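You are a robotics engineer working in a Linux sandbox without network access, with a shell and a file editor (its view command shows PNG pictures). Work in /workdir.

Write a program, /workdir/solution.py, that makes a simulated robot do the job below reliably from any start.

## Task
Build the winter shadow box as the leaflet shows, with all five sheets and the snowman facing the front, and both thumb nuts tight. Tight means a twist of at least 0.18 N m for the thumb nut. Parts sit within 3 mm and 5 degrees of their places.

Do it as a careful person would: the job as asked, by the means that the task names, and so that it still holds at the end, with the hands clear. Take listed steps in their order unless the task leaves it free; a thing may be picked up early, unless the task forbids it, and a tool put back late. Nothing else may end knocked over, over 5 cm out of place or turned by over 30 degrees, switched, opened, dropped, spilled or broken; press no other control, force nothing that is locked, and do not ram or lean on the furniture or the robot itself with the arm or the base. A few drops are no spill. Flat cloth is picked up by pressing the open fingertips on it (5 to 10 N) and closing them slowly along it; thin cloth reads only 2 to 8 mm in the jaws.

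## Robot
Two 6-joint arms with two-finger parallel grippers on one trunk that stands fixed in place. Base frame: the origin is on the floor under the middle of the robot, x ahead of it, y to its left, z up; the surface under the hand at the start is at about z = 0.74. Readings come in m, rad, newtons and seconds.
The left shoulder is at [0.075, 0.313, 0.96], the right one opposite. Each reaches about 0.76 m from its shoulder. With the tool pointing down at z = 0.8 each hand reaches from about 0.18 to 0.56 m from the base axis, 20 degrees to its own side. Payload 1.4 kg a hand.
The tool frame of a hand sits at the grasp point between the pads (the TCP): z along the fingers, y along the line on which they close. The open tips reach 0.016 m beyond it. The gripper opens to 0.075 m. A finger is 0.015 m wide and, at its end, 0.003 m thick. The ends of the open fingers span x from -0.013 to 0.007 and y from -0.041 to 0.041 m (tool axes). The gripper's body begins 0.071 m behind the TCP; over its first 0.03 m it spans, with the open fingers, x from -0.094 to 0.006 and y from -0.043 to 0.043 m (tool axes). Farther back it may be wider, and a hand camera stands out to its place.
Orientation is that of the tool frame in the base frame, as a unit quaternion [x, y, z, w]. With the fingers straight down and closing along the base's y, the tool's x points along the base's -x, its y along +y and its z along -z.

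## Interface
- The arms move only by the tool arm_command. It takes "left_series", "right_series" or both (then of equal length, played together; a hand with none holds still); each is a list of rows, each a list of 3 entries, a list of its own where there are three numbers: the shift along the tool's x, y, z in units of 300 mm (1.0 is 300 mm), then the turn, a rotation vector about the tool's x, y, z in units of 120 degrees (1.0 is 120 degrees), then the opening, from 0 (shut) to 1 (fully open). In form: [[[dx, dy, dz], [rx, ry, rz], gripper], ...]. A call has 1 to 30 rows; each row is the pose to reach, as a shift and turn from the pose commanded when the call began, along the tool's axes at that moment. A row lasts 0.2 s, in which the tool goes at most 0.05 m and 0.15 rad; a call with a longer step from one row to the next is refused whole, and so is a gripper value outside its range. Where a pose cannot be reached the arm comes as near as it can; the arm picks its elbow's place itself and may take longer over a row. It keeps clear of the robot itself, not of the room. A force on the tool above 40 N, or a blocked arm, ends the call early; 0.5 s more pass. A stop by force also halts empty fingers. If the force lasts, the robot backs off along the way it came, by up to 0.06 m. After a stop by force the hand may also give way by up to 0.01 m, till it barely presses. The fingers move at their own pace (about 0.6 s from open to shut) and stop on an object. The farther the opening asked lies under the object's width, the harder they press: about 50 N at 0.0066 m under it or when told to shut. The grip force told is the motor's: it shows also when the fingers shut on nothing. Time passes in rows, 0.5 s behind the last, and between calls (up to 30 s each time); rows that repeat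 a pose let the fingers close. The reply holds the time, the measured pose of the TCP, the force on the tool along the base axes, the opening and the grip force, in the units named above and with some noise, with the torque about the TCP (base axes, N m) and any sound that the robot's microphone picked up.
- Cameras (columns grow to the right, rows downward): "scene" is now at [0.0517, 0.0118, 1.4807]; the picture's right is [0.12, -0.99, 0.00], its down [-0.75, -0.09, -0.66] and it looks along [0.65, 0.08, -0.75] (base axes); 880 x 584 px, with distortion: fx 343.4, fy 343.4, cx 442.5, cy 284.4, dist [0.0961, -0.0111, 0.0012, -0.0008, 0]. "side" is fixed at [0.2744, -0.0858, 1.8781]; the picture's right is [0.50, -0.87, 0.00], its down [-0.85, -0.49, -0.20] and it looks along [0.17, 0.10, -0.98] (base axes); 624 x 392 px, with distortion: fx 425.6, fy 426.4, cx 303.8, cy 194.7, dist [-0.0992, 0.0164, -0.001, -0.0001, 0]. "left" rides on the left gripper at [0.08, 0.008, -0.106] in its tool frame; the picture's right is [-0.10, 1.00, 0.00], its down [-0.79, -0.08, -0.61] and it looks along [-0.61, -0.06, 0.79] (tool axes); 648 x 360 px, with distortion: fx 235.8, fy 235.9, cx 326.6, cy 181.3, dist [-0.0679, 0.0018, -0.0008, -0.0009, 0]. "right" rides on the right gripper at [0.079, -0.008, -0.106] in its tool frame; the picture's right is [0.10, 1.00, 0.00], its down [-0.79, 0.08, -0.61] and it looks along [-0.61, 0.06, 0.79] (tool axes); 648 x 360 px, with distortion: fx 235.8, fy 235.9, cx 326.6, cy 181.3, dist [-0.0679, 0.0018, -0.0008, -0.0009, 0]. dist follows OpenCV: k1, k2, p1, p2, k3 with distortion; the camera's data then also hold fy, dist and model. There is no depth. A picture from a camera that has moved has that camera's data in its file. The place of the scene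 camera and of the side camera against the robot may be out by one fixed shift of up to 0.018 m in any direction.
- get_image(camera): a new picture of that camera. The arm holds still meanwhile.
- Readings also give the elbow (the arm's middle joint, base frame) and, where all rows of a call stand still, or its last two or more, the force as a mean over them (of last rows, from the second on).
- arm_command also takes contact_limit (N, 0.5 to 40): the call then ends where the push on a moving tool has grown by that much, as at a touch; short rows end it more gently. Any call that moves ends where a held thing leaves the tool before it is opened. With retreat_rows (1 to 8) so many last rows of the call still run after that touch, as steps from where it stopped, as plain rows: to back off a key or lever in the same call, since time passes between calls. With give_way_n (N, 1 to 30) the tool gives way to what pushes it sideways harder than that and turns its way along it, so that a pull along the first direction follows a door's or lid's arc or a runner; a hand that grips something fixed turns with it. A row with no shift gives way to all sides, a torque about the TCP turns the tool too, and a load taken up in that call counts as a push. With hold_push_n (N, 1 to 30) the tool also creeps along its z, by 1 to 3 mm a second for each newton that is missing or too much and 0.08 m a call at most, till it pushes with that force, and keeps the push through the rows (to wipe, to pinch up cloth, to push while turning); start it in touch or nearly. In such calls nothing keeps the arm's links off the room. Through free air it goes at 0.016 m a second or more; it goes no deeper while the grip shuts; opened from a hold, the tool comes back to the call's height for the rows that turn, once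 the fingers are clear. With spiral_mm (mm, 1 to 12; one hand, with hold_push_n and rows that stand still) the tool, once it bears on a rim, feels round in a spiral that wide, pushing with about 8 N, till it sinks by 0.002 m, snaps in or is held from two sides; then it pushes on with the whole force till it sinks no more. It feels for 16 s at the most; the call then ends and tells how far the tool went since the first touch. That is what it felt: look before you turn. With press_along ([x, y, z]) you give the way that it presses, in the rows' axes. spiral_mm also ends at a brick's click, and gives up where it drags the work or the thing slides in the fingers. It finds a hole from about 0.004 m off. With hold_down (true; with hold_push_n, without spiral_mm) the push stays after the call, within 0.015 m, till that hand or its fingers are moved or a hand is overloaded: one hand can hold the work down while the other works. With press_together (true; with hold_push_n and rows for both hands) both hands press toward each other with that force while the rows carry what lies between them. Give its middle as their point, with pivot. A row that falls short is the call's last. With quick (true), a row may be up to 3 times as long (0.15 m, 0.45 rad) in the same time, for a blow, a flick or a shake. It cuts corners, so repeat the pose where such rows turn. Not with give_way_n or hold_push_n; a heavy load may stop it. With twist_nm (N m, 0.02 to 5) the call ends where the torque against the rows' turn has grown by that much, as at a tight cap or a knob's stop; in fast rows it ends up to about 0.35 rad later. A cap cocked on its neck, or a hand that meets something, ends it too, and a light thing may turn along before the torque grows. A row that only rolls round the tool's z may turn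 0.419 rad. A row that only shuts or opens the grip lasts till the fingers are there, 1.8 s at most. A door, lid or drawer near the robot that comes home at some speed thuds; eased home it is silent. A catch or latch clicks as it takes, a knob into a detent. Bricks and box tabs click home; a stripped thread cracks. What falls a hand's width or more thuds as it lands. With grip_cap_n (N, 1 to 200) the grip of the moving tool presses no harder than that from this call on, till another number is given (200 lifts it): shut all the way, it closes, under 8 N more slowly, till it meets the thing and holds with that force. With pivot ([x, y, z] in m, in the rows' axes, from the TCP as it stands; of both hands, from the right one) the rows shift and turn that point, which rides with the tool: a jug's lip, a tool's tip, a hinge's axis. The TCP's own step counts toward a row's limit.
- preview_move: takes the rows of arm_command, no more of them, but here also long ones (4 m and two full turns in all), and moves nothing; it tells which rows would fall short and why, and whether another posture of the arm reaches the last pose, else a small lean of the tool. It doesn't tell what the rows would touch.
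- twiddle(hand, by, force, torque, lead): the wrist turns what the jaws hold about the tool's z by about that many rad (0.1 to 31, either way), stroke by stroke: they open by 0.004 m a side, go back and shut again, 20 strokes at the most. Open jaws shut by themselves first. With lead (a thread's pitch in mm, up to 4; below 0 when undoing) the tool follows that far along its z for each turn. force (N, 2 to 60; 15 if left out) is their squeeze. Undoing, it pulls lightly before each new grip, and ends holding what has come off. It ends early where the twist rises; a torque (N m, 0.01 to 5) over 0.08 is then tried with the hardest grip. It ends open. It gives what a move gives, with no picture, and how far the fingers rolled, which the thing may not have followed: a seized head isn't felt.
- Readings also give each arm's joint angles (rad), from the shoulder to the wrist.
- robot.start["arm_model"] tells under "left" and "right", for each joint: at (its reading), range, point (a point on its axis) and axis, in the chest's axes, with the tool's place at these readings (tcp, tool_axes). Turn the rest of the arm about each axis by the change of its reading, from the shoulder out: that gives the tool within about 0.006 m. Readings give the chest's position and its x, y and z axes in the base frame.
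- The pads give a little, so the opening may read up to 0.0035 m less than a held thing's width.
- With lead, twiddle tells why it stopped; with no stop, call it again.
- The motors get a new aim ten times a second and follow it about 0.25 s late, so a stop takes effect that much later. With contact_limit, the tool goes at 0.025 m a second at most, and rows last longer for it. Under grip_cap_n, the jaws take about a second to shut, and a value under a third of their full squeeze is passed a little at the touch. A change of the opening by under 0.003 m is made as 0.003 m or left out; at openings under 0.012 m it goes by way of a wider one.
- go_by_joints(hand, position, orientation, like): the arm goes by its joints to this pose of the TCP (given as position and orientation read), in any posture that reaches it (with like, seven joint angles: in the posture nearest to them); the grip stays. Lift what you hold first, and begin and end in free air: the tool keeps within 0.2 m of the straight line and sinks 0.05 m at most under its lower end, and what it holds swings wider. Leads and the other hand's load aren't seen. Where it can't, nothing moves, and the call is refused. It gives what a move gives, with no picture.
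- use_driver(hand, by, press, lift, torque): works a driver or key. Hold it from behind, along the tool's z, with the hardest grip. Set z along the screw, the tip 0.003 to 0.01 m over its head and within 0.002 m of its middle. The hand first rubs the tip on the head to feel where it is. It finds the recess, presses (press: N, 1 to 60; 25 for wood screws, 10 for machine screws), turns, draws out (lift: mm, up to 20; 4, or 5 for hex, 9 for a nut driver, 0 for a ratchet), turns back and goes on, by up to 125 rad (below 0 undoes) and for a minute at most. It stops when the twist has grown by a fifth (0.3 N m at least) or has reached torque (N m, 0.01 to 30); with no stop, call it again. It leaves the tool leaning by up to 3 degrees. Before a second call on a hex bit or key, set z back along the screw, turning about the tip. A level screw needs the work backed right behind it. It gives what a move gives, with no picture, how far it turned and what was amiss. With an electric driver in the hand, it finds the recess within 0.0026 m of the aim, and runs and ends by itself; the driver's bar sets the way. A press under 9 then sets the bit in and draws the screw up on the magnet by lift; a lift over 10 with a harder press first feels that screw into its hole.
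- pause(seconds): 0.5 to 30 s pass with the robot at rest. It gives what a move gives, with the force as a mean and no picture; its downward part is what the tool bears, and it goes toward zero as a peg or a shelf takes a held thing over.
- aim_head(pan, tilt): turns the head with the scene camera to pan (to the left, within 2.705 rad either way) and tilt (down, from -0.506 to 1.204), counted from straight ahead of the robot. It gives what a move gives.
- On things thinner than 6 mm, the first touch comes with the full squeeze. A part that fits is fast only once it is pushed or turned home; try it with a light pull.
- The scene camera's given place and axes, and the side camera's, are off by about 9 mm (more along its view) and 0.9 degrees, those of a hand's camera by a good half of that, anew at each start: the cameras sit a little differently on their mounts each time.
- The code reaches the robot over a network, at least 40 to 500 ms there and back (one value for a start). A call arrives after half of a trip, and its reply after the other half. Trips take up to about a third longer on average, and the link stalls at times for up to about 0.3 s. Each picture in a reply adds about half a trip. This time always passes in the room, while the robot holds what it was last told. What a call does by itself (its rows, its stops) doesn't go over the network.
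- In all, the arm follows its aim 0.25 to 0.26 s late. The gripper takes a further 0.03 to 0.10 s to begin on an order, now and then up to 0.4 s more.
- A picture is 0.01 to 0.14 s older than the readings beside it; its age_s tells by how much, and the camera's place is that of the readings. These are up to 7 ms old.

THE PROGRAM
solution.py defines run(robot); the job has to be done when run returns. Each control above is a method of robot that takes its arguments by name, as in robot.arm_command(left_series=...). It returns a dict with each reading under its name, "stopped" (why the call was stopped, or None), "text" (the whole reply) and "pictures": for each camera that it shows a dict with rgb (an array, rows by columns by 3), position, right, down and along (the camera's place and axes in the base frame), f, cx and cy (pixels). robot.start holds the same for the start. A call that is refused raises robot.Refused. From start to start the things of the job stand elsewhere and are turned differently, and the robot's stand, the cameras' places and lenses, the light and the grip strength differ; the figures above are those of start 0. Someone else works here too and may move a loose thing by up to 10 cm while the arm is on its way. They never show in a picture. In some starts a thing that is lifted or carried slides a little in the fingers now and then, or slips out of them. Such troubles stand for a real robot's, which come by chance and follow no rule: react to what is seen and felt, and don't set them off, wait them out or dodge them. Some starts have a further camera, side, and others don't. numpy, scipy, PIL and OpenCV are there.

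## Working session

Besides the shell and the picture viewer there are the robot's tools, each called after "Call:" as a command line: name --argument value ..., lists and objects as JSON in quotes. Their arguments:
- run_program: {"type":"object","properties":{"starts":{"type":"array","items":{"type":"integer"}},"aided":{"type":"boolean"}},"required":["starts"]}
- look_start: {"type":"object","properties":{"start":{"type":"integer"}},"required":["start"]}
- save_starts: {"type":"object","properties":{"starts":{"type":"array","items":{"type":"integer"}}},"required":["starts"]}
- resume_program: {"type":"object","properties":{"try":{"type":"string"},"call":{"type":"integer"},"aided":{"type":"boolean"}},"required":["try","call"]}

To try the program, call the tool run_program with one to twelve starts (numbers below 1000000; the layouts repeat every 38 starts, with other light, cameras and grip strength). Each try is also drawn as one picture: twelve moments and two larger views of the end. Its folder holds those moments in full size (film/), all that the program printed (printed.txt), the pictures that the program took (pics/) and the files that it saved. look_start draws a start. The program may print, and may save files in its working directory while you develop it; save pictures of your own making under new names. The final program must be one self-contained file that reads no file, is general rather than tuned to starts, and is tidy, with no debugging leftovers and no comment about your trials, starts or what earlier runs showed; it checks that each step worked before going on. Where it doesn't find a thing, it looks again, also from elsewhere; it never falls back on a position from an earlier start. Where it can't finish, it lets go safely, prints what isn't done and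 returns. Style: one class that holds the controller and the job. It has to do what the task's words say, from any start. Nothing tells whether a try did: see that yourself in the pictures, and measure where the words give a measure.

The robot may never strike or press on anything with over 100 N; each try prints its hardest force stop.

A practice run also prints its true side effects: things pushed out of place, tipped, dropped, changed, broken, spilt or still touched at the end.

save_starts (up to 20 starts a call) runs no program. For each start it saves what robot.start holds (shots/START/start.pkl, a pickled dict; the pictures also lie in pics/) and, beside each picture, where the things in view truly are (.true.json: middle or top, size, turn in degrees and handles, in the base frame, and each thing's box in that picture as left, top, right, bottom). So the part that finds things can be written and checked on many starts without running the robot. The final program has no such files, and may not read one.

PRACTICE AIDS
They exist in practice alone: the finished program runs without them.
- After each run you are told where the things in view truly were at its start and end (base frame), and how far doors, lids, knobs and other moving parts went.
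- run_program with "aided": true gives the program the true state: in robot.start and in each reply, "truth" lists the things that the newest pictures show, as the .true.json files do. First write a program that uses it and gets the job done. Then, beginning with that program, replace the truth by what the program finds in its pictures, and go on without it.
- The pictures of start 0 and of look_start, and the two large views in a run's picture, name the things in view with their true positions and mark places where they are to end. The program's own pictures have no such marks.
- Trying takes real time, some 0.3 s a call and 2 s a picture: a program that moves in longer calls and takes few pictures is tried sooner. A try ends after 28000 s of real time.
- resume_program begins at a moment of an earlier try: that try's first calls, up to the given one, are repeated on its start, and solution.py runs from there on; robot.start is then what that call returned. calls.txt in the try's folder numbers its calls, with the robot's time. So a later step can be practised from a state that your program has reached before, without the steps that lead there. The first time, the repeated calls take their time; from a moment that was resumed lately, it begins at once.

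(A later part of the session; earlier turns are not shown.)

View /workdir/v/a.png

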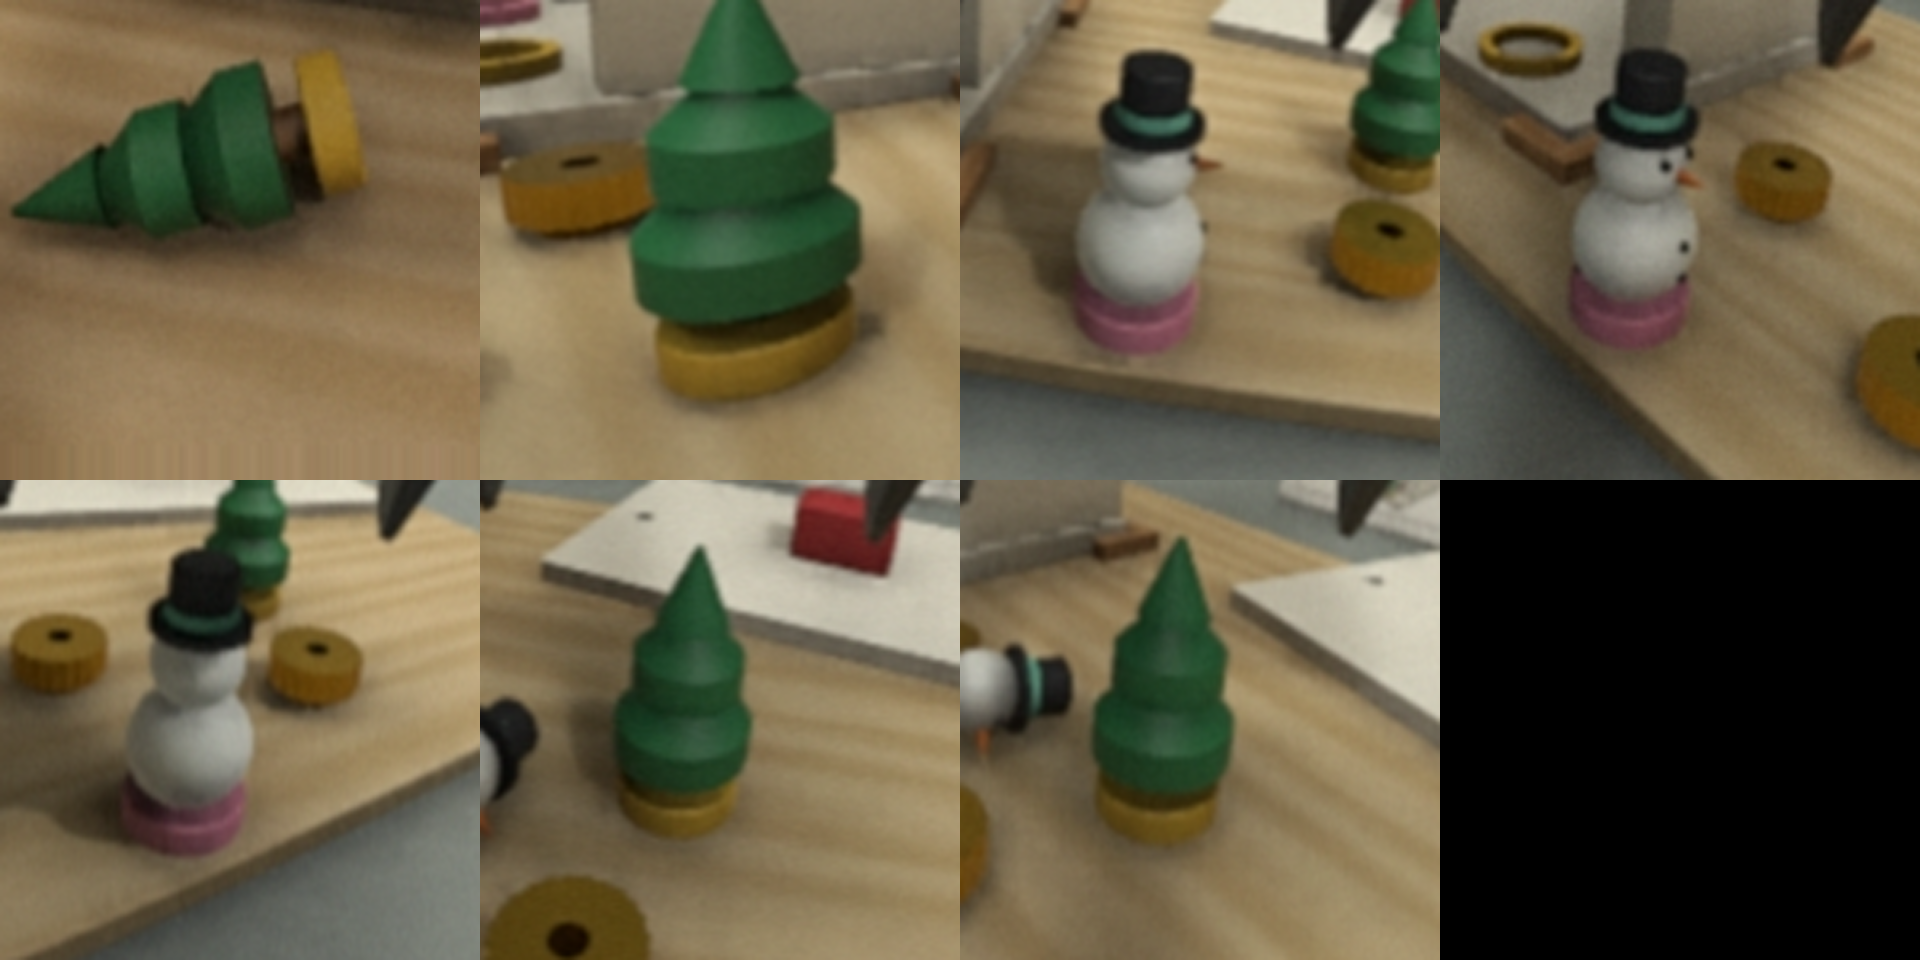

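```bash
cd /workdir && grep -h '!!' runs/*/printed.txt | cut -c1-400 | sort | uniq -c | sort -rn | head -8; python - <<'E'
import pickle
st,rec,log=pickle.load(open('runs/010_start7/rec.pkl','rb'))
rd=rec[3][3]; print({k:v for k,v in rd.items() if k not in('text','truth','pictures')}); print({k:v for k,v in rec[3][2]['pictures']['left'].items() if k!='rgb'}); print(rd['text'][-300:])
E
```

```text
      1 !! , tilt: [0.12, 0.85]
{'stopped': None, 'clock': 15.1, 'left_position': [0.4672, 0.2936, 0.9347], 'left_orientation': [0.629, 0.654, -0.294, 0.3], 'left_ft_force': [5.0, 1.3, -1.3], 'left_ft_torque': [0.06, -0.01, -0.01], 'left_opening': 0.075, 'left_gripper_force': 0.1, 'left_joint angles': [-0.222, 0.653, 0.0, 1.244, 1.468, 0.728, -1.855], 'left_elbow': [0.2359, 0.3401, 1.1701], 'right_position': [0.303, -0.3874, 0.9934], 'right_orientation': [0.003, 1.0, -0.004, -0.01], 'right_ft_force': [-0.3, 0.2, -0.2], 'right_ft_torque': [0.0, -0.02, 0.01], 'right_opening': 0.075, 'right_gripper_force': 0.1, 'right_joint angles': [-0.29, 0.12, 0.0, 1.648, 1.391, 1.583, -0.283], 'right_elbow': [0.11, -0.3149, 1.222], "left joints allow a turn about the tool's z of": [0.175, -0.698], 'chest position': [0.0, -0.0002, 0.96], 'chest axes': [[1.0, 0.0, 0.0], [0.0, 1.0, 0.0], [0.0, 0.0, 1.0]], 'head pan, tilt': [0.065, 1.016]}
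{'position': array([0.4707, 0.4265, 0.9427]), 'right': array([ 0.9972, -0.0295,  0.0677]), 'down': array([-0.069 , -0.0443,  0.9966]), 'along': array([-0.0264, -0.9986, -0.0462]), 'f': 235.8, 'cx': 326.6, 'cy': 181.3, 'fy': 235.9, 'dist': array([-0.0679,  0.0018, -0.0008, -0.0009,  0.    ]), 'model': 'radial', 'age_s': 0.043}

right_joint angles: [-0.29, 0.12, 0.0, 1.648, 1.391, 1.583, -0.283]
right_elbow: [0.11, -0.3149, 1.222]
left joints allow a turn about the tool's z of: [0.175, -0.698]
chest position: [0.0, -0.0002, 0.96]
chest axes: [[1.0, 0.0, 0.0], [0.0, 1.0, 0.0], [0.0, 0.0, 1.0]]
head pan, tilt: [0.065, 1.016]
```

```bash
cd /workdir && cat > t12.py <<'E'
from lib import *
for run in('010_start19','010_start7'):
  st,rec,log=pickle.load(open(f'runs/{run}/rec.pkl','rb'))
  for h in SIDE:
    e=np.array([untwist(inv(forward(h,np.delete(r[3][h+'_joint angles'],2)))@tcp_of(r[3],h)) for r in rec if r[1]==h])*1000
    b=np.array([tcp_of(r[3],h)[:3,3]-forward(h,np.delete(r[3][h+'_joint angles'],2))[:3,3] for r in rec if r[1]==h])*1000
    print(h,e.mean(0),e.std(0),b.mean(0),b.std(0))
  for t in (0,1,4):
    L=log[t*9:t*9+9]; cmd=np.array([l[0] for l in L]); q=np.array([l[1] for l in L])
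    if run[-1]=='9': print(np.c_[(cmd-q)*1000,np.diff(q,axis=0,prepend=q[:1])*1000].round().astype(int))
print(np.array([r[3]['chest position'] for r in rec[:8]]).T*1000)
E
python t12.py
```

```text
left [-0.14 -0.02  0.06  0.37  0.27  0.16] [0.35 0.33 0.29 0.97 1.33 1.5 ] [-0.04 -0.   -0.02] [0.29 0.36 0.35]
right [-0.17 -0.02  0.08 -0.17 -0.1   0.19] [0.31 0.44 0.25 1.08 0.95 1.03] [ 0.05 -0.06  0.03] [0.39 0.38 0.3 ]
[[  1 -11   7  -8   4   0   0   0   0   0   0   0]
 [  2 -14   5  -6   4   1   2   0   5  -5   2   2]
 [  3 -17   8  -9   7   4   2   0   0   0   0   0]
 [  5 -20  11 -12  10   7   1   0   0   0   0   0]
 [  8 -23  11 -10  10   7   0   0   3  -5   3   3]
 [  5 -26  14 -13   8  10   6   0   0   0   5   0]
 [  8 -29  15 -16  11  13   0   0   2   0   0   0]
 [ 11 -27  16 -13  14  11   0  -5   2  -6   0   5]
 [  7 -28  14 -13  12  14   7  -2   5  -3   5   0]]
[[  5 -13 -10   6  -4   6   0   0   0   0   0   0]
 [  6 -16 -10   9  -7   8   2   0  -2   0   0   1]
 [  8 -19 -13  12  -8  11   1   0   0   0  -2   0]
 [  5 -20 -16  15 -11  10   6  -2   0   0   0   4]
 [  3 -23 -17  11 -14   8   5   0  -2   7   0   5]
 [  6 -23 -20  12 -10  11   0  -3   0   2  -7   0]
 [  6 -26 -16   8 -13  10   3   0  -7   7   0   4]
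 [  7 -29 -11   4 -11  10   2   0  -8   7  -5   3]
 [  8 -25 -14   7 -10  11   2  -7   0   0  -4   2]]
[[  1   9   4  -5   4  -5   0   0   0   0   0   0]
 [  4  13  10 -11  10  -8   3   2   0   0   0  -3]
 [  8  18  14 -13  10 -12   2   1   2  -4   6  -2]
 [  9  24  10 -10  12 -11   5   0  10  -9   5  -7]
 [  6  24   7  -6   8 -10   9   6   9 -10   9  -7]
 [  8  20  13 -10  10  -9   4  10   0  -2   5  -7]
 [  8  21  14 -13   6 -10   6   5   5  -3   9  -5]
 [ 10  21  13 -12  12  -9   4   6   7  -7   1  -7]
 [  6  24   8  -9  10  -9  10   3  11  -9   7  -6]]
left [-0.24 -0.03 -0.04 -0.3   0.15 -0.16] [0.37 0.41 0.26 0.93 1.33 0.89] [-0.1  -0.01  0.14] [0.26 0.47 0.34]
right [-0.26  0.04 -0.22  0.   -0.03  0.08] [0.32 0.41 0.25 1.18 1.01 0.85] [-0.08 -0.01  0.32] [0.34 0.33 0.33]
[[  0.    0.    0.    0.    0.    0.    0.    0. ]
 [ -0.2  -0.2  -0.2  -0.2  -0.2  -0.2  -0.2  -0.2]
 [960.  960.  960.  960.  960.  960.  960.  960. ]]
```

```bash
cd /workdir/src && python - <<'E'
s=open('a_head.py').read()
s=s.replace('''def inverse(hand, T):''','''def jacobian(T, points, axes):
    """How a pose T shifts and turns, in its own axes, for a turn about each of the axes."""
    return np.vstack([(np.cross(axes, T[:3, 3] - points) @ T[:3, :3]).T, (axes @ T[:3, :3]).T])


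def inverse(hand, T):''')
s=s.replace("JAW = 0.075\n","PLAY = np.array([3, 2, 1, 1, 1, 1]) * 1e-3\nJAW = 0.075\n")
open('a_head.py','w').write(s)
E
cat > e_control.py <<'E'

# ---------------------------------------------------------------- the controller and the job

# The calibration holds for each arm: joint offsets, joint play, the shoulder's twist and the camera's twist.
# Behind both arms stand x, y and yaw of the box.
BLOCK = {"left": 0, "right": 24}
ARM_MEAN = np.r_[np.zeros(6), -3e-3, -1.7e-3, -0.5e-3, np.zeros(15)]
ARM_SPREAD = np.r_[0.012, 0.02, 0.02, 0.06, 0.05, 0.03, [0.7e-3] * 6, [0.015] * 3, [0.02] * 3, [0.005] * 3, [0.008] * 3]


class Trouble(Exception):
    """A step cannot be done from where things are now."""


class ShadowBoxBuilder:
    def __init__(self, robot):
        self.robot = robot
        self.reading = robot.start
        self.table = 0.74
        self.state = np.r_[ARM_MEAN, ARM_MEAN, 0, 0, 0]
        self.doubt = np.diag(np.r_[ARM_SPREAD, ARM_SPREAD, 1e-4, 1e-4, 1e-4] ** 2)
        self.arms = {}
        for hand in SIDE:
            tool = self.read_tool(hand)
            self.arms[hand] = SimpleNamespace(
                sent=tool, q=self.read_joints(hand), play=np.zeros(6), jaw=self.opening(hand), load=None,
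                eye=inv(tool) @ make_view(robot.start["pictures"][hand]).pose)
        self.things = {}
        self.back = math.inf

    # ------------------------------------------------------------ readings and calibration

    def read_tool(self, hand):
        return pose(self.reading[hand + "_position"],
                    Rotation.from_quat(self.reading[hand + "_orientation"]).as_matrix())

    def read_joints(self, hand):
        """The motors' angles, sharpened by the finer reading of the tool's pose."""
        q = np.delete(self.reading[hand + "_joint angles"], 2)
        T, points, axes = skeleton(hand, q)
        weights = np.repeat([5.0, 0.8], 3)
        rows = np.vstack([jacobian(T, points, axes) * weights[:, None], np.eye(6)])
        miss = untwist(inv(T) @ self.read_tool(hand)) * weights
        return q + np.linalg.lstsq(rows, np.r_[miss, np.zeros(6)], rcond=None)[0]

    def opening(self, hand):
        return self.reading[hand + "_opening"]

    def errors(self, hand):
        return self.state[BLOCK[hand]:BLOCK[hand] + 24].reshape(4, 6)

    def mount(self, hand):
        shoulder = pose(SHOULDER * [1, SIDE[hand], 1])
        return shoulder @ twist(self.errors(hand)[2]) @ inv(shoulder)

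    def joints(self, hand):
        """The joints' true angles."""
        offsets, play = self.errors(hand)[:2]
        return self.arms[hand].q + offsets + play * self.arms[hand].play

    def tool(self, hand, q=None):
        return self.mount(hand) @ forward(hand, self.joints(hand) if q is None else q)

    def eye(self, hand):
        return self.arms[hand].eye @ twist(self.errors(hand)[3])

    def solve(self, hand, T):
        return inverse(hand, inv(self.mount(hand)) @ T)

    def reserve(self, hand, T):
        """The room that the joints have left at a tool pose; below zero it is out of reach."""
        return slack(self.solve(hand, T) - self.errors(hand)[0]) - 0.03

    @property
    def box(self):
        return pose((self.state[48], self.state[49], self.table), rz(self.state[50]))

    def learn(self, measure, noise):
        """One step of an iterated Kalman filter; measure() gives the miss and its slope at the present state."""
        before = self.state.copy()
        for _ in range(3):
            miss, slope = measure()
            gain = self.doubt @ slope.T @ np.linalg.inv(slope @ self.doubt @ slope.T + noise)
            self.state = before + gain @ (miss + slope @ (self.state - before))
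        self.doubt = self.doubt - gain @ slope @ self.doubt
        self.doubt = (self.doubt + self.doubt.T) / 2

    def loosen_box(self, shift, turn):
        self.doubt[48:, 48:] += np.diag([shift, shift, turn]) ** 2

    def box_in_camera(self, hand):
        """Where the hand's camera should see the box, and how that twists with the state."""
        first, mount, box = BLOCK[hand], self.mount(hand), self.box
        T, points, axes = skeleton(hand, self.joints(hand))
        camera = mount @ T @ self.eye(hand)
        slope = np.zeros((6, len(self.state)))
        joints = jacobian(box, apply(mount, points), axes @ mount[:3, :3].T)
        slope[:, first:first + 12] = -np.hstack([joints, joints * self.arms[hand].play])
        for column, frame in ((12, pose(apply(mount, points[0]))), (18, camera)):
            slope[:3, first + column:first + column + 3] = -box[:3, :3].T @ frame[:3, :3]
            slope[:, first + column + 3:first + column + 6] = -jacobian(box, frame[:3, 3], frame[:3, :3].T)
        slope[:2, 48:50], slope[5, 50] = box[:2, :2].T, 1
        return inv(camera) @ box, slope

    # ------------------------------------------------------------ moving

    def note(self, reply):
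        self.reading = reply
        for hand, arm in self.arms.items():
            self.follow(arm, self.read_joints(hand))

    @staticmethod
    def follow(arm, q):
        arm.play, arm.q = np.clip(arm.play + (q - arm.q) / PLAY, -1, 1), q

    def send(self, series, **options):
        """Plays poses, given as the readings count them, to the motors. Tells whether all of them ran."""
        rows = {}
        for hand, poses in series.items():
            arm = self.arms[hand]
            steps = [untwist(inv(arm.sent) @ T) for T in poses]
            rows[hand + "_series"] = [[list(step[:3] / 0.3), list(step[3:] / (120 * DEG)), min(1.0, arm.jaw / JAW)]
                                      for step in steps]
        reply = self.robot.arm_command(**rows, **options)
        self.note(reply)
        for hand, poses in series.items():
            self.arms[hand].sent = poses[-1]
        if reply["stopped"] or "short" in reply["text"]:
            print("DBG stop", reply["stopped"], [l for l in reply["text"].split("\n") if l.split(":")[0] not in reply])
            for hand in series:
                self.regain(hand)
            return False
        return True

    def regain(self, hand):
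        """After a call that ended early or steered itself, makes the commanded pose a known one again."""
        here = self.read_tool(hand)
        self.note(self.robot.go_by_joints(hand=hand, position=list(here[:3, 3]), like=self.reading[hand + "_joint angles"],
                                          orientation=list(Rotation.from_matrix(here[:3, :3]).as_quat())))
        self.arms[hand].sent = here

    def commands(self, hand, path):
        """Motor angles that carry the joints along a path of true angles in spite of friction and play."""
        arm = self.arms[hand]
        offsets, play = self.errors(hand)[:2]
        lead = inverse(hand, arm.sent) - arm.q
        push = np.clip(lead / np.where(lead > 0, LAG_UP, LAG_DOWN), -1, 1)
        last, result = self.joints(hand), []
        for q in path:
            push, last = np.clip(push + (q - last) / 0.002, -1, 1), q
            result.append(q - offsets + push * (np.where(push > 0, LAG_UP, LAG_DOWN) - play))
        return result

    def play_out(self, commands, **options):
        """Sends motor angles for one hand or both, with rows put in between where a step is too long."""
        last = {hand: self.arms[hand].sent for hand in commands}
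        series = {hand: [] for hand in commands}
        for row in zip(*commands.values()):
            goals = {hand: forward(hand, np.clip(q, Q_LOW, Q_HIGH)) for hand, q in zip(commands, row)}
            ways = {hand: between(last[hand], goals[hand], 0.047, 0.14) for hand in commands}
            for hand, way in ways.items():
                series[hand] += way + way[-1:] * (max(map(len, ways.values())) - len(way))
            last = goals
        count = max(map(len, series.values()))
        return all(self.send({hand: poses[k:k + 30] for hand, poses in series.items()}, **options)
                   for k in range(0, count, 30))

    def drive(self, paths, **options):
        commands = {hand: self.commands(hand, path) for hand, path in paths.items()}
        for hand, path in paths.items():
            for q in path[:-3]:
                self.follow(self.arms[hand], q - self.errors(hand)[0])
        return self.play_out(commands, **options)

    def straight(self, hand, goal, step=0.015, turn=0.07, start=None, **options):
        way = between(self.tool(hand) if start is None else start, goal, step, turn)
        if min(self.reserve(hand, T) for T in way[-1:] + way[len(way) // 2:][:1]) < -0.03:
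            raise Trouble(f"the {hand} hand does not reach {goal[:3, 3].round(3)}")
        return self.drive({hand: [self.solve(hand, T) for T in way]}, **options)

    def grip(self, hand, opening, force=200):
        self.arms[hand].jaw = opening
        self.send({hand: [self.arms[hand].sent]}, grip_cap_n=force)
        return self.opening(hand)

E
cat > f_look.py <<'E'
    # ------------------------------------------------------------ looking

    def view_of(self, camera, picture):
        """A view whose pose is calibrated, and in which the robot's own parts are marked."""
        view = make_view(picture)
        view.camera = camera
        if camera in SIDE:
            view.pose = self.tool(camera) @ self.eye(camera)
        self.mark_robot(view)
        return view

    def mark_robot(self, view):
        view.covered[:] = 0
        for hand in SIDE:
            T, own = self.tool(hand), hand == view.camera
            for block in hand_blocks(hand, self.opening(hand))[:9 if own else None]:
                cover(view, apply(T, spread(block, 0.03)), 3 if own else 5)
            if not own:
                joints = apply(self.mount(hand), skeleton(hand, self.joints(hand))[1])
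                cube = 0.04 * np.array(list(itertools.product((-1, 1), repeat=3)))
                for a, b in zip(joints[1:4], joints[2:5]):
                    cover(view, np.vstack([a + cube, b + cube]), 2)

    def snap(self, camera):
        return self.view_of(camera, self.robot.get_image(camera=camera)["pictures"][camera])

    def calibrate_eye(self, hand):
        """Finds how the camera sits on its hand, from the outline of the open fingers."""
        view, outline = self.snap(hand), finger_outline(self.opening(hand))
        view.covered[:] = 0
        tool = self.tool(hand)
        fits = [fit_pose([view], lambda eye: outline, tool @ pose(np.array(shift) * 4 * MM), [0.012] * 3 + [0.02] * 3,
                         reaches=(10, 7, 5, 3, 2, 2)) for shift in itertools.product((-1, 1), repeat=3)]
        best = max(fits, key=lambda fit: fit.match)
        if best.match < 0.8:
            return False
        seen = inv(view.pose) @ best.pose

        def measure():
            eye, slope = self.eye(hand), np.zeros((6, len(self.state)))
            slope[:3, BLOCK[hand] + 18:BLOCK[hand] + 21] = -eye[:3, :3]
            slope[:, BLOCK[hand] + 21:BLOCK[hand] + 24] = -jacobian(np.eye(4), eye[:3, 3], eye[:3, :3].T)
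            return untwist(eye @ seen), slope

        self.learn(measure, 0.3 * np.linalg.inv(best.information + np.eye(6)))
        return True

    def sight_box(self, view, search=False):
        """Finds the box in a view and corrects the view's pose by it; a hand's view also teaches the calibration."""
        outline, box, solids = np.vstack([FRAME_OUTLINE, BOARD_OUTLINE]), self.box, self.solids()
        believed = view.pose
        if search:
            swing_onto(view, moved(box, outline), solids)
        tried = [(8, 6, 4, 3, 2, 2), (4, 3, 2, 2)] if search else [(5, 4, 3, 2, 2), (3, 2, 2)]
        fit = max((fit_pose([view], lambda eye: outline, box, [0.02] * 3 + [0.08] * 3, solids, reaches=reaches)
                   for reaches in tried), key=lambda fit: fit.match)
        if fit.match < 0.72 or fit.count < 70:
            view.pose = believed
            return False
        seen = inv(view.pose) @ fit.pose
        view.pose = box @ inv(seen)
        if view.camera in SIDE:
            def measure():
                expected, slope = self.box_in_camera(view.camera)
                return untwist(inv(expected) @ seen), slope

            noise = 2 * np.linalg.inv(fit.information + np.eye(6)) + np.diag([0.5 * MM] * 3 + [0.002] * 3) ** 2
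            self.learn(measure, noise)
            view.pose = self.box @ inv(seen)
        return True

E
cd .. && cat >> lib.py <<'E'
def load_class(extra=''):
    src=''.join(open(f).read() for f in sorted(glob.glob('/workdir/src/[e-x]_*.py')))+extra
    open('/tmp/cls.py','w').write(src); exec(compile(src,'/tmp/cls.py','exec'),globals()); return ShadowBoxBuilder
def replay(run,fy,extra='',verbose=False):
    st,rec,log=pickle.load(open(f'runs/{run}/rec.pkl','rb')); cur=[None]
    b=load_class(extra)(SimpleNamespace(start=st,get_image=lambda camera:cur[0])); b.state[48:50]=.513,fy
    return b,cur,rec
E
cat > t13.py <<'E'
from lib import *
extra='''
    def solids(self): return moved_solids(self.box,FRAME_SOLIDS+BOARD_SOLIDS+[solid((x-2,165,9),(x+2,305,109)) for x in RAILS_X/MM])
'''
keep={}
for run,fy in(('010_start7',.138),('008_start2',-.012),('008_start19',.038)):
    b,cur,rec=replay(run,fy,extra); n={'left':0,'right':0}; errs=[]; keep[run]=[]
    for tag,cam,r,rd in rec:
        if cam=='scene': continue
        b.note(rd); cur[0]=r
        if tag=='jaw':
            if rd[cam+'_opening']>.07: print(b.calibrate_eye(cam),b.errors(cam)[3]*1000)
            continue
        v=b.snap(cam); p=v.pose
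        if tag in('frame','rack'):
            ok=b.sight_box(v,search=n[cam]<3); n[cam]+=ok; e=untwist(inv(v.pose)@p)
            errs.append(f'{np.linalg.norm(e[:3])*1000:.1f}/{np.linalg.norm(e[3:])*1000:.0f}' if ok else 'X')
        keep[run].append((tag,v,r['truth']))
    print(*errs); print((b.state[:48].reshape(2,24)*1000).round().astype(int))
pickle.dump(keep,open('close.pkl','wb'))
E
time python t13.py
```

```text
True [-0.54  0.23  2.1  -0.96  0.9   6.14]
True [ 0.73 -3.5   2.07  6.11  2.75  8.58]
7.2/57 0.9/4 2.7/9 2.4/2 1.8/4 0.5/7 0.8/4 1.9/5 3.1/6 0.8/3 2.2/5 0.7/3 1.5/8 2.5/7 1.6/7 0.9/3 0.6/1 X 1.0/2 0.5/8 1.5/7 1.3/1 0.8/2 1.5/4 20.1/86 3.3/17 2.3/4 3.2/3 1.7/6 0.4/2 1.0/2 0.6/4 1.5/2 0.9/1 4.4/13 1.0/6 2.5/8 2.2/4 1.4/3 1.5/4 1.7/2 0.8/2 0.9/2 1.4/6 2.8/6 0.4/3 1.3/4 1.2/2
[[  0  11   6  38  15  -1  -3  -2  -1  -1   0  -1   9   0   1   4 -13  -5   0   1   1   0  -5   7]
 [ -5  16   1  51 -17 -25  -3  -2   0   0   0   0  11   0   1  -9 -12  -5   1  -3   2   5   2   9]]
True [3.8  1.24 3.98 5.42 1.2  2.76]
True [-4.96 -4.44 -7.51 -4.53 -1.94 -2.83]
11.1/82 1.6/8 2.1/11 2.4/10 1.6/5 3.3/9 X 1.7/8 1.7/4 1.5/5 0.5/5 X 1.5/4 1.3/4 0.8/3 2.9/5 0.6/3 0.5/3 1.2/5 X 0.6/6 0.6/4 1.9/7 X 1.7/3 X X X 2.9/48 2.1/5 1.1/10 2.0/2 2.0/8 1.3/6 1.1/4 1.2/2 1.1/7 2.0/7 1.0/6 1.3/2 0.6/4 3.4/4 1.5/9 X 1.4/7 1.8/9 2.3/6 0.9/5
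[[  5  20 -17  79 -10  -2  -3  -1   0   1   0   2  14   5  -2   3 -11   4   4   1   4   7  -3   4]
 [  4  13   1   9  14 -32  -3  -1  -2   1   0   2  -1   3   1  -5 -15  -7  -5  -4  -8  -5   0  -3]]
True [ 1.53 -0.76  2.9   1.4   3.77 -1.53]
True [-5.78 -4.45  2.3  -5.17  5.4   5.08]
2.4/34 2.0/4 1.5/9 2.2/13 1.4/4 0.5/2 0.9/5 0.3/4 1.0/2 0.2/8 1.4/6 1.1/5 1.0/7 1.7/2 0.6/3 1.9/6 0.3/4 0.8/2 0.7/5 0.7/2 2.0/4 0.9/2 1.8/7 1.3/3 1.1/4 2.8/4 9.4/88 1.8/6 2.7/7 4.4/2 1.9/6 0.6/9 2.1/4 1.2/6 X X 1.7/2 1.3/9 1.6/3 1.6/6 0.6/7 2.0/2 2.4/8 X 1.5/7 1.5/3 1.1/3 1.1/4
[[ -1  23   7 -33   0 -13  -3  -1  -1   1   0   2  -8   1   3   0 -25   0   2   0   2   4   2  -1]
 [  7  22 -11  77  42  -7  -3  -1  -1   0  -1   1  15   0  -3   7 -16   5  -6  -4   2  -3   5   6]]
real	0m21.420s
user	0m13.986s
sys	0m2.785s
```

```bash
cd /workdir && ls && wc -l src/* lib.py common.py && cat src/a_head.py src/b_model.py
```

```text
__pycache__
base.py
bundle.py
c2.py
close.pkl
common.py
dq.pkl
e1.py
e2.py
e3.py
e4.py
e5.py
e6.py
geo.py
geo2.py
k2.py
kin.py
lib.py
pics
reach.py
runs
shots
sights.pkl
solution.py
src
start0
sum.py
t1.py
t10.py
t11.py
t12.py
t13.py
t2.py
t3.py
t4.py
t5.py
t6.py
t7.py
t8.py
t9.py
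v
views.pkl
views2.pkl
views3.pkl
views4.pkl
vis0.py
  182 src/a_head.py
  131 src/b_model.py
  165 src/c_vision.py
  185 src/e_control.py
   71 src/f_look.py
   17 lib.py
   22 common.py
  773 total
"""Builds the winter shadow box with two soft arms, by camera and kinematics alone.

All poses are 4 x 4 matrices in the base frame. Lengths are in metres, except in tables that are scaled by MM.
"""
import itertools
import math
from types import SimpleNamespace

import cv2
import numpy as np
from scipy.spatial.transform import Rotation

MM = 1e-3
DEG = math.pi / 180


# ---------------------------------------------------------------- poses

def rotv(vector):
    return cv2.Rodrigues(np.asarray(vector, float))[0]


def logm(R):
    return Rotation.from_matrix(R).as_rotvec()


def rx(a):
    c, s = math.cos(a), math.sin(a)
    return np.array([[1, 0, 0], [0, c, -s], [0, s, c]])


def ry(a):
    c, s = math.cos(a), math.sin(a)
    return np.array([[c, 0, s], [0, 1, 0], [-s, 0, c]])


def rz(a):
    c, s = math.cos(a), math.sin(a)
    return np.array([[c, -s, 0], [s, c, 0], [0, 0, 1]])


def pose(p=(0, 0, 0), R=None):
    T = np.eye(4)
    T[:3, 3] = p
    if R is not None:
        T[:3, :3] = R
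    return T


def inv(T):
    return pose(-T[:3, :3].T @ T[:3, 3], T[:3, :3].T)


def apply(T, points):
    return np.asarray(points) @ T[:3, :3].T + T[:3, 3]


def twist(v):
    """The pose made of a shift v[:3] and a rotation vector v[3:]."""
    return pose(v[:3], rotv(v[3:]))


def untwist(T):
    return np.r_[T[:3, 3], logm(T[:3, :3])]


def shifted(T, dx=0.0, dy=0.0, dz=0.0):
    return pose((dx, dy, dz)) @ T


def heading(T, axis=0):
    return math.atan2(T[1, axis], T[0, axis])


def wrap(angle):
    return (angle + math.pi) % (2 * math.pi) - math.pi


def unit(v):
    return v / (np.linalg.norm(v, axis=-1, keepdims=True) + 1e-12)


def aim(yaw=0.0, pitch=0.0):
    """Tool axes with the camera behind the fingers as seen along yaw, the fingers leaning ahead by pitch."""
    return rz(yaw) @ ry(math.pi - pitch)


def between(A, B, step=0.02, turn=0.08):
    """Poses on the straight way from A to B, without A."""
    shift, spin = B[:3, 3] - A[:3, 3], logm(A[:3, :3].T @ B[:3, :3])
    n = max(1, math.ceil(np.linalg.norm(shift) / step), math.ceil(np.linalg.norm(spin) / turn))
    return [pose(A[:3, 3] + shift * k / n, A[:3, :3] @ rotv(spin * k / n)) for k in range(1, n + 1)]


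# ---------------------------------------------------------------- the arms

SIDE = {"left": 1.0, "right": -1.0}
OTHER = {"left": "right", "right": "left"}
SHOULDER = np.array([0.06, 0.3, 0.96])
OUTSET, UPPER, FORE, ELBOW_SET, LINK, HAND, CRANK = 0.0204, 0.264, 0.2523, 0.2402, 0.0739, 0.1663, 0.0445
Q_LOW = np.array([-2.58, -1.53, 0.30, -1.535, 0.04, -2.059])
Q_HIGH = np.array([3.0, 2.059, 3.05, 1.535, 3.10, 2.059])
LAG_UP = np.array([7, 20, 12, 12, 11, 10]) * 1e-3
LAG_DOWN = np.array([7, 25, 16, 12, 11, 10]) * 1e-3
PLAY = np.array([3, 2, 1, 1, 1, 1]) * 1e-3
JAW = 0.075


def skeleton(hand, q):
    """The tool pose, and a point on each joint's axis with that axis."""
    s = SIDE[hand]
    base = rz(-s * q[0])
    slopes = q[1], q[1] + q[2] - ELBOW_SET, q[1] + q[2] + q[3]
    points = [SHOULDER * [1, s, 1]]
    points.append(points[0] + OUTSET * base[:, 0])
    for length, slope in zip((UPPER, FORE, LINK), slopes):
        points.append(points[-1] + length * (base @ [math.sin(slope), 0, math.cos(slope)]))
    points.append(points[-1])
    wrist = base @ ry(slopes[2])
    R = wrist @ rx(-s * (q[4] - math.pi / 2)) @ rz(-s * q[5])
    axes = [-s * base[:, 2], base[:, 1], base[:, 1], base[:, 1], -s * wrist[:, 0], -s * R[:, 2]]
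    return pose(points[-1] + R @ [CRANK, 0, HAND], R), np.array(points), np.array(axes)


def forward(hand, q):
    return skeleton(hand, q)[0]


def jacobian(T, points, axes):
    """How a pose T shifts and turns, in its own axes, for a turn about each of the axes."""
    return np.vstack([(np.cross(axes, T[:3, 3] - points) @ T[:3, :3]).T, (axes @ T[:3, :3]).T])


def inverse(hand, T):
    """Joint angles for a tool pose; out of reach, the elbow's angle comes out beyond its range."""
    s, R = SIDE[hand], T[:3, :3]
    w = T[:3, 3] - R @ [CRANK, 0, HAND] - SHOULDER * [1, s, 1]
    swing = math.atan2(w[1], w[0])
    M = rz(-swing) @ R
    slope = math.atan2(-M[0, 2], -M[2, 2]) + math.pi
    r, z = math.hypot(w[0], w[1]) - OUTSET - LINK * math.sin(slope), w[2] - LINK * math.cos(slope)
    c = (r * r + z * z - UPPER ** 2 - FORE ** 2) / (2 * UPPER * FORE)
    bend = math.acos(max(-1.0, min(1.0, c)))
    lift = math.atan2(r, z) - math.atan2(FORE * math.sin(bend), UPPER + FORE * math.cos(bend))
    elbow = bend + ELBOW_SET - max(0.0, c - 1.0)
    return np.array([-s * swing, lift, elbow, slope - lift - elbow,
                     math.pi / 2 + s * math.asin(max(-1.0, min(1.0, M[1, 2]))), -s * math.atan2(M[1, 0], M[1, 1])])


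def slack(q):
    """How far the joint nearest to the end of its range is from that end."""
    return float(min((q - Q_LOW).min(), (Q_HIGH - q).min()))


def hand_blocks(hand, opening):
    """The hand as blocks of eight corners each, in the tool frame."""
    def block(near, far):
        return np.array([(x, y, z) for z, xs, ys in (near, far) for x in xs for y in ys], float) * MM

    half, side = opening / MM / 2, 8 * SIDE[hand]
    levels = [(16, -9, 2.6), (-10, -31, 7.5), (-40, -58, 20), (-55, -94, 26), (-72, -94, 26)]
    blocks = []
    for s in (1, -1):
        cuts = [(z, (x, 6), (s * half, s * (half + thick))) for z, x, thick in levels]
        blocks += [block(a, b) for a, b in zip(cuts, cuts[1:])]
    for z0, z1, xs, ys in ((-60, -101, (-94, 6), (-43, 43)), (-101, -200, (-78, -11), (-33, 33)),
                           (-108, -120, (-11, 75), (side - 6, side + 6)),
                           (-99, -133, (72, 105), (side - 13, side + 13))):
        blocks.append(block((z0, xs, ys), (z1, xs, ys)))
    return blocks


def spread(block, gap=0.012):
    """Points that cover the faces of a block."""
    cube = block.reshape(2, 2, 2, 3)
    counts = [math.ceil(np.linalg.norm(np.diff(cube, axis=k), axis=-1).max() / gap) + 1 for k in range(3)]
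    blends = [np.c_[1 - t, t] for t in (np.linspace(0, 1, n) for n in counts)]
    points = np.einsum("ai,bj,ck,ijkx->abcx", *blends, cube)
    outside = np.ones(counts, bool)
    outside[1:-1, 1:-1, 1:-1] = False
    return points[outside]


# ---------------------------------------------------------------- the kit
# The box frame has its origin on the table under the middle of the shadow box, x to its back and y to its left.
# An outline is an array of rows: a point, the edge's direction there, and the way it must face to be seen.
# A solid is a box given as (pose, low corner, high corner).

BOARD_LOW, BOARD_HIGH = np.array([-116, -360, 0]) * MM, np.array([144, 360, 9]) * MM
BOARD_TOP, FLOOR_TOP, WALL_TOP, STUD_TOP = 9 * MM, 21 * MM, 123 * MM, 140.5 * MM
WALL_MIDDLE, WALL_FRONT = 75.7 * MM, -32 * MM
STUDS = np.array([[20, 80], [20, -80]]) * MM
RINGS = {"snowman": np.array([-54, 40]) * MM, "fir": np.array([-54, -45]) * MM}
SLOTS = {"night sky": 60 * MM, "village": 40 * MM, "fir wood": 20 * MM, "snowdrift": 0.0, "front arch": -20 * MM}
RAILS_X, RAILS_Y = (np.arange(5) * 45 - 76) * MM, 235 * MM
SHEET = np.array([4, 140, 100]) * MM


def solid(low, high, T=None, scale=MM):
    return np.eye(4) if T is None else T, np.minimum(low, high) * scale, np.maximum(low, high) * scale


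def moved_solids(T, solids):
    return [(T @ frame, low, high) for frame, low, high in solids]


def moved(T, outline):
    return np.hstack([apply(T, outline[:, :3]), outline[:, 3:6] @ T[:3, :3].T, outline[:, 6:] @ T[:3, :3].T])


def line(a, b, count, facing=(0, 0, 0), scale=MM):
    a, b = np.array(a) * scale, np.array(b) * scale
    points = a + (b - a) * ((np.arange(count) + 0.5) / count)[:, None]
    return np.hstack([points, np.tile(np.r_[unit(b - a), facing], (count, 1))])


def circle(centre, radius, count, facing=0):
    a = np.arange(count) * 2 * math.pi / count
    out = np.c_[np.cos(a), np.sin(a), 0 * a]
    return np.hstack([np.array(centre) + radius * out, np.cross([0, 0, 1], out), facing * out])


def frame_model():
    """Outline and solids of the shadow box's frame."""
    edges = [line((-74, -90, 21), (-74, 90, 21), 24), line((73.5, -60, 21), (73.5, 60, 21), 16)]
    solids = [solid((-74, -90, 9), (74, 90, 21))]
    for s in (1, -1):
        solids += [solid((-32, s * 73.5, 21), (72, s * 87, 123)), solid((-31, s * 64.5, 21), (71, s * 73.5, 122.5))]
        edges += [line((-74, s * 90, 21), (-40, s * 90, 21), 5), line((-32, s * 87, 123), (72, s * 87, 123), 20)]
        for x, tooth in ((-32, -31), (72, 71)):
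            edges += [line((x, s * 87, 21), (x, s * 87, 123), 18), line((x, s * 74, 123), (x, s * 87, 123), 3),
                      line((tooth, s * 64.5, 21), (tooth, s * 64.5, 111), 14)]
        for x in (slot / MM for slot in SLOTS.values()):
            edges.append(line((x - 3, s * 73.5, 123), (x + 3, s * 73.5, 123), 2))
            for e in (1, -1):
                edges += [line((x + e * 2.17, s * 64.5, 24), (x + e * 2.17, s * 64.5, 105), 10, (0, -s, 0)),
                          line((x + e * 4.2, s * 66.5, 123), (x + e * 4.2, s * 71.5, 123), 2)]
            if x < 50:
                edges.append(line((x + 6.2, s * 64.5, 123), (x + 13.8, s * 64.5, 123), 3))
    for x, y in RINGS.values():
        edges += [circle((x, y, 22 * MM), 17.4 * MM, 24), circle((x, y, 22 * MM), 13.5 * MM, 20)]
    return np.vstack(edges), solids


def board_model():
    """Outline and solids of the board with its rails."""
    edges = [line((x, -360, 9), (x, 360, 9), 60) for x in (-115.8, 143.6)]
    edges += [line((-116, y, 9), (144, y, 9), 24) for y in (-360, 360)]
    solids = [solid(BOARD_LOW, BOARD_HIGH, scale=1)]
    for x in RAILS_X / MM:
        edges += [line((x - 8.3, 175, z), (x - 8.3, 295, z), 10) for z in (9, 22)]
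        solids.append(solid((x - 8.3, 174.5, 9), (x + 8.3, 295.5, 22)))
    return np.vstack(edges), solids


FRAME_OUTLINE, FRAME_SOLIDS = frame_model()
BOARD_OUTLINE, BOARD_SOLIDS = board_model()


def finger_outline(opening):
    """The fingers' outline as their own hand's camera sees it."""
    edges = []
    for s in (1, -1):
        def at(x, thick, z):
            return np.array([x, s * (opening / MM / 2 + thick), z])

        tip, heel = at(5.6, 2.56, 15.8), at(-8.1, 0, 16)
        kink = at(5.07, 7.49, -10)
        for a, b, count in ((tip, kink, 12), (kink, at(5.55, 23.65, -50), 16), (heel, at(-46.6, 1.83, -30), 14),
                            (at(6, 0, 16), heel, 5), (tip, at(5.6, 0, 15.8), 3)):
            edges.append(line(a + 0.18 * (b - a), b - 0.12 * (b - a), count))
    return np.vstack(edges)


def turned_model(profile):
    """A solid of revolution about z from (radius, height, colour of the way to the next point) triples."""
    rim = np.array([row[:2] for row in profile], float) * MM
    run = np.diff(rim, axis=0)
    heights = np.arange(rim[0, 1] + 0.5 * MM, rim[-1, 1], 1.5 * MM)
    return SimpleNamespace(rim=rim, normals=unit(run[:, ::-1] * [1, -1]), colours=[row[2] for row in profile[:-1]],
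                           discs=np.c_[np.interp(heights, rim[:, 1], rim[:, 0]), heights])


def behind_discs(model, points, eye):
    way = (eye - points)[:, None]
    along = (model.discs[:, 1] - points[:, 2:]) / (way[..., 2] + 1e-9)
    radius = np.linalg.norm(points[:, None, :2] + along[..., None] * way[..., :2], axis=-1)
    return ((along > 0) & (radius < model.discs[:, 0] - 0.35 * MM)).any(1)


def turned_outline(model, eye):
    """The contour of a solid of revolution and its colour borders, as seen from eye."""
    bearing, out = math.atan2(eye[1], eye[0]), math.hypot(eye[0], eye[1])
    rows = [np.zeros((0, 9))]
    for k, (a, b, (nr, nz)) in enumerate(zip(model.rim, model.rim[1:], model.normals)):
        cosine = (nr * a[0] - nz * (eye[2] - a[1])) / (nr * out + 1e-12)
        if abs(cosine) < 1:
            for angle in (bearing + math.acos(cosine), bearing - math.acos(cosine)):
                ends = [rz(angle) @ [r, 0, z] for r, z in (a, b)]
                rows.append(line(*ends, max(1, round(np.linalg.norm(b - a) / (2 * MM))), scale=1))
        if k:
            ring = circle((0, 0, a[1]), a[0], max(6, round(a[0] / (0.4 * MM))))
            radial = (ring[:, :2] @ eye[:2]) / max(a[0], 1e-6) - a[0]
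            lit = [n[0] * radial + n[1] * (eye[2] - a[1]) > 0 for n in model.normals[k - 1:k + 1]]
            rows.append(ring[(lit[0] | lit[1]) if model.colours[k - 1] != model.colours[k] else lit[0] != lit[1]])
    rows = np.vstack(rows)
    return rows[~behind_discs(model, rows[:, :3], eye)]


def ball(centre, radius, low, high, colour):
    angles = np.linspace(math.asin((low - centre) / radius), math.asin((high - centre) / radius), 9)[:-1]
    return [(radius * math.cos(a), centre + radius * math.sin(a), colour) for a in angles]
```

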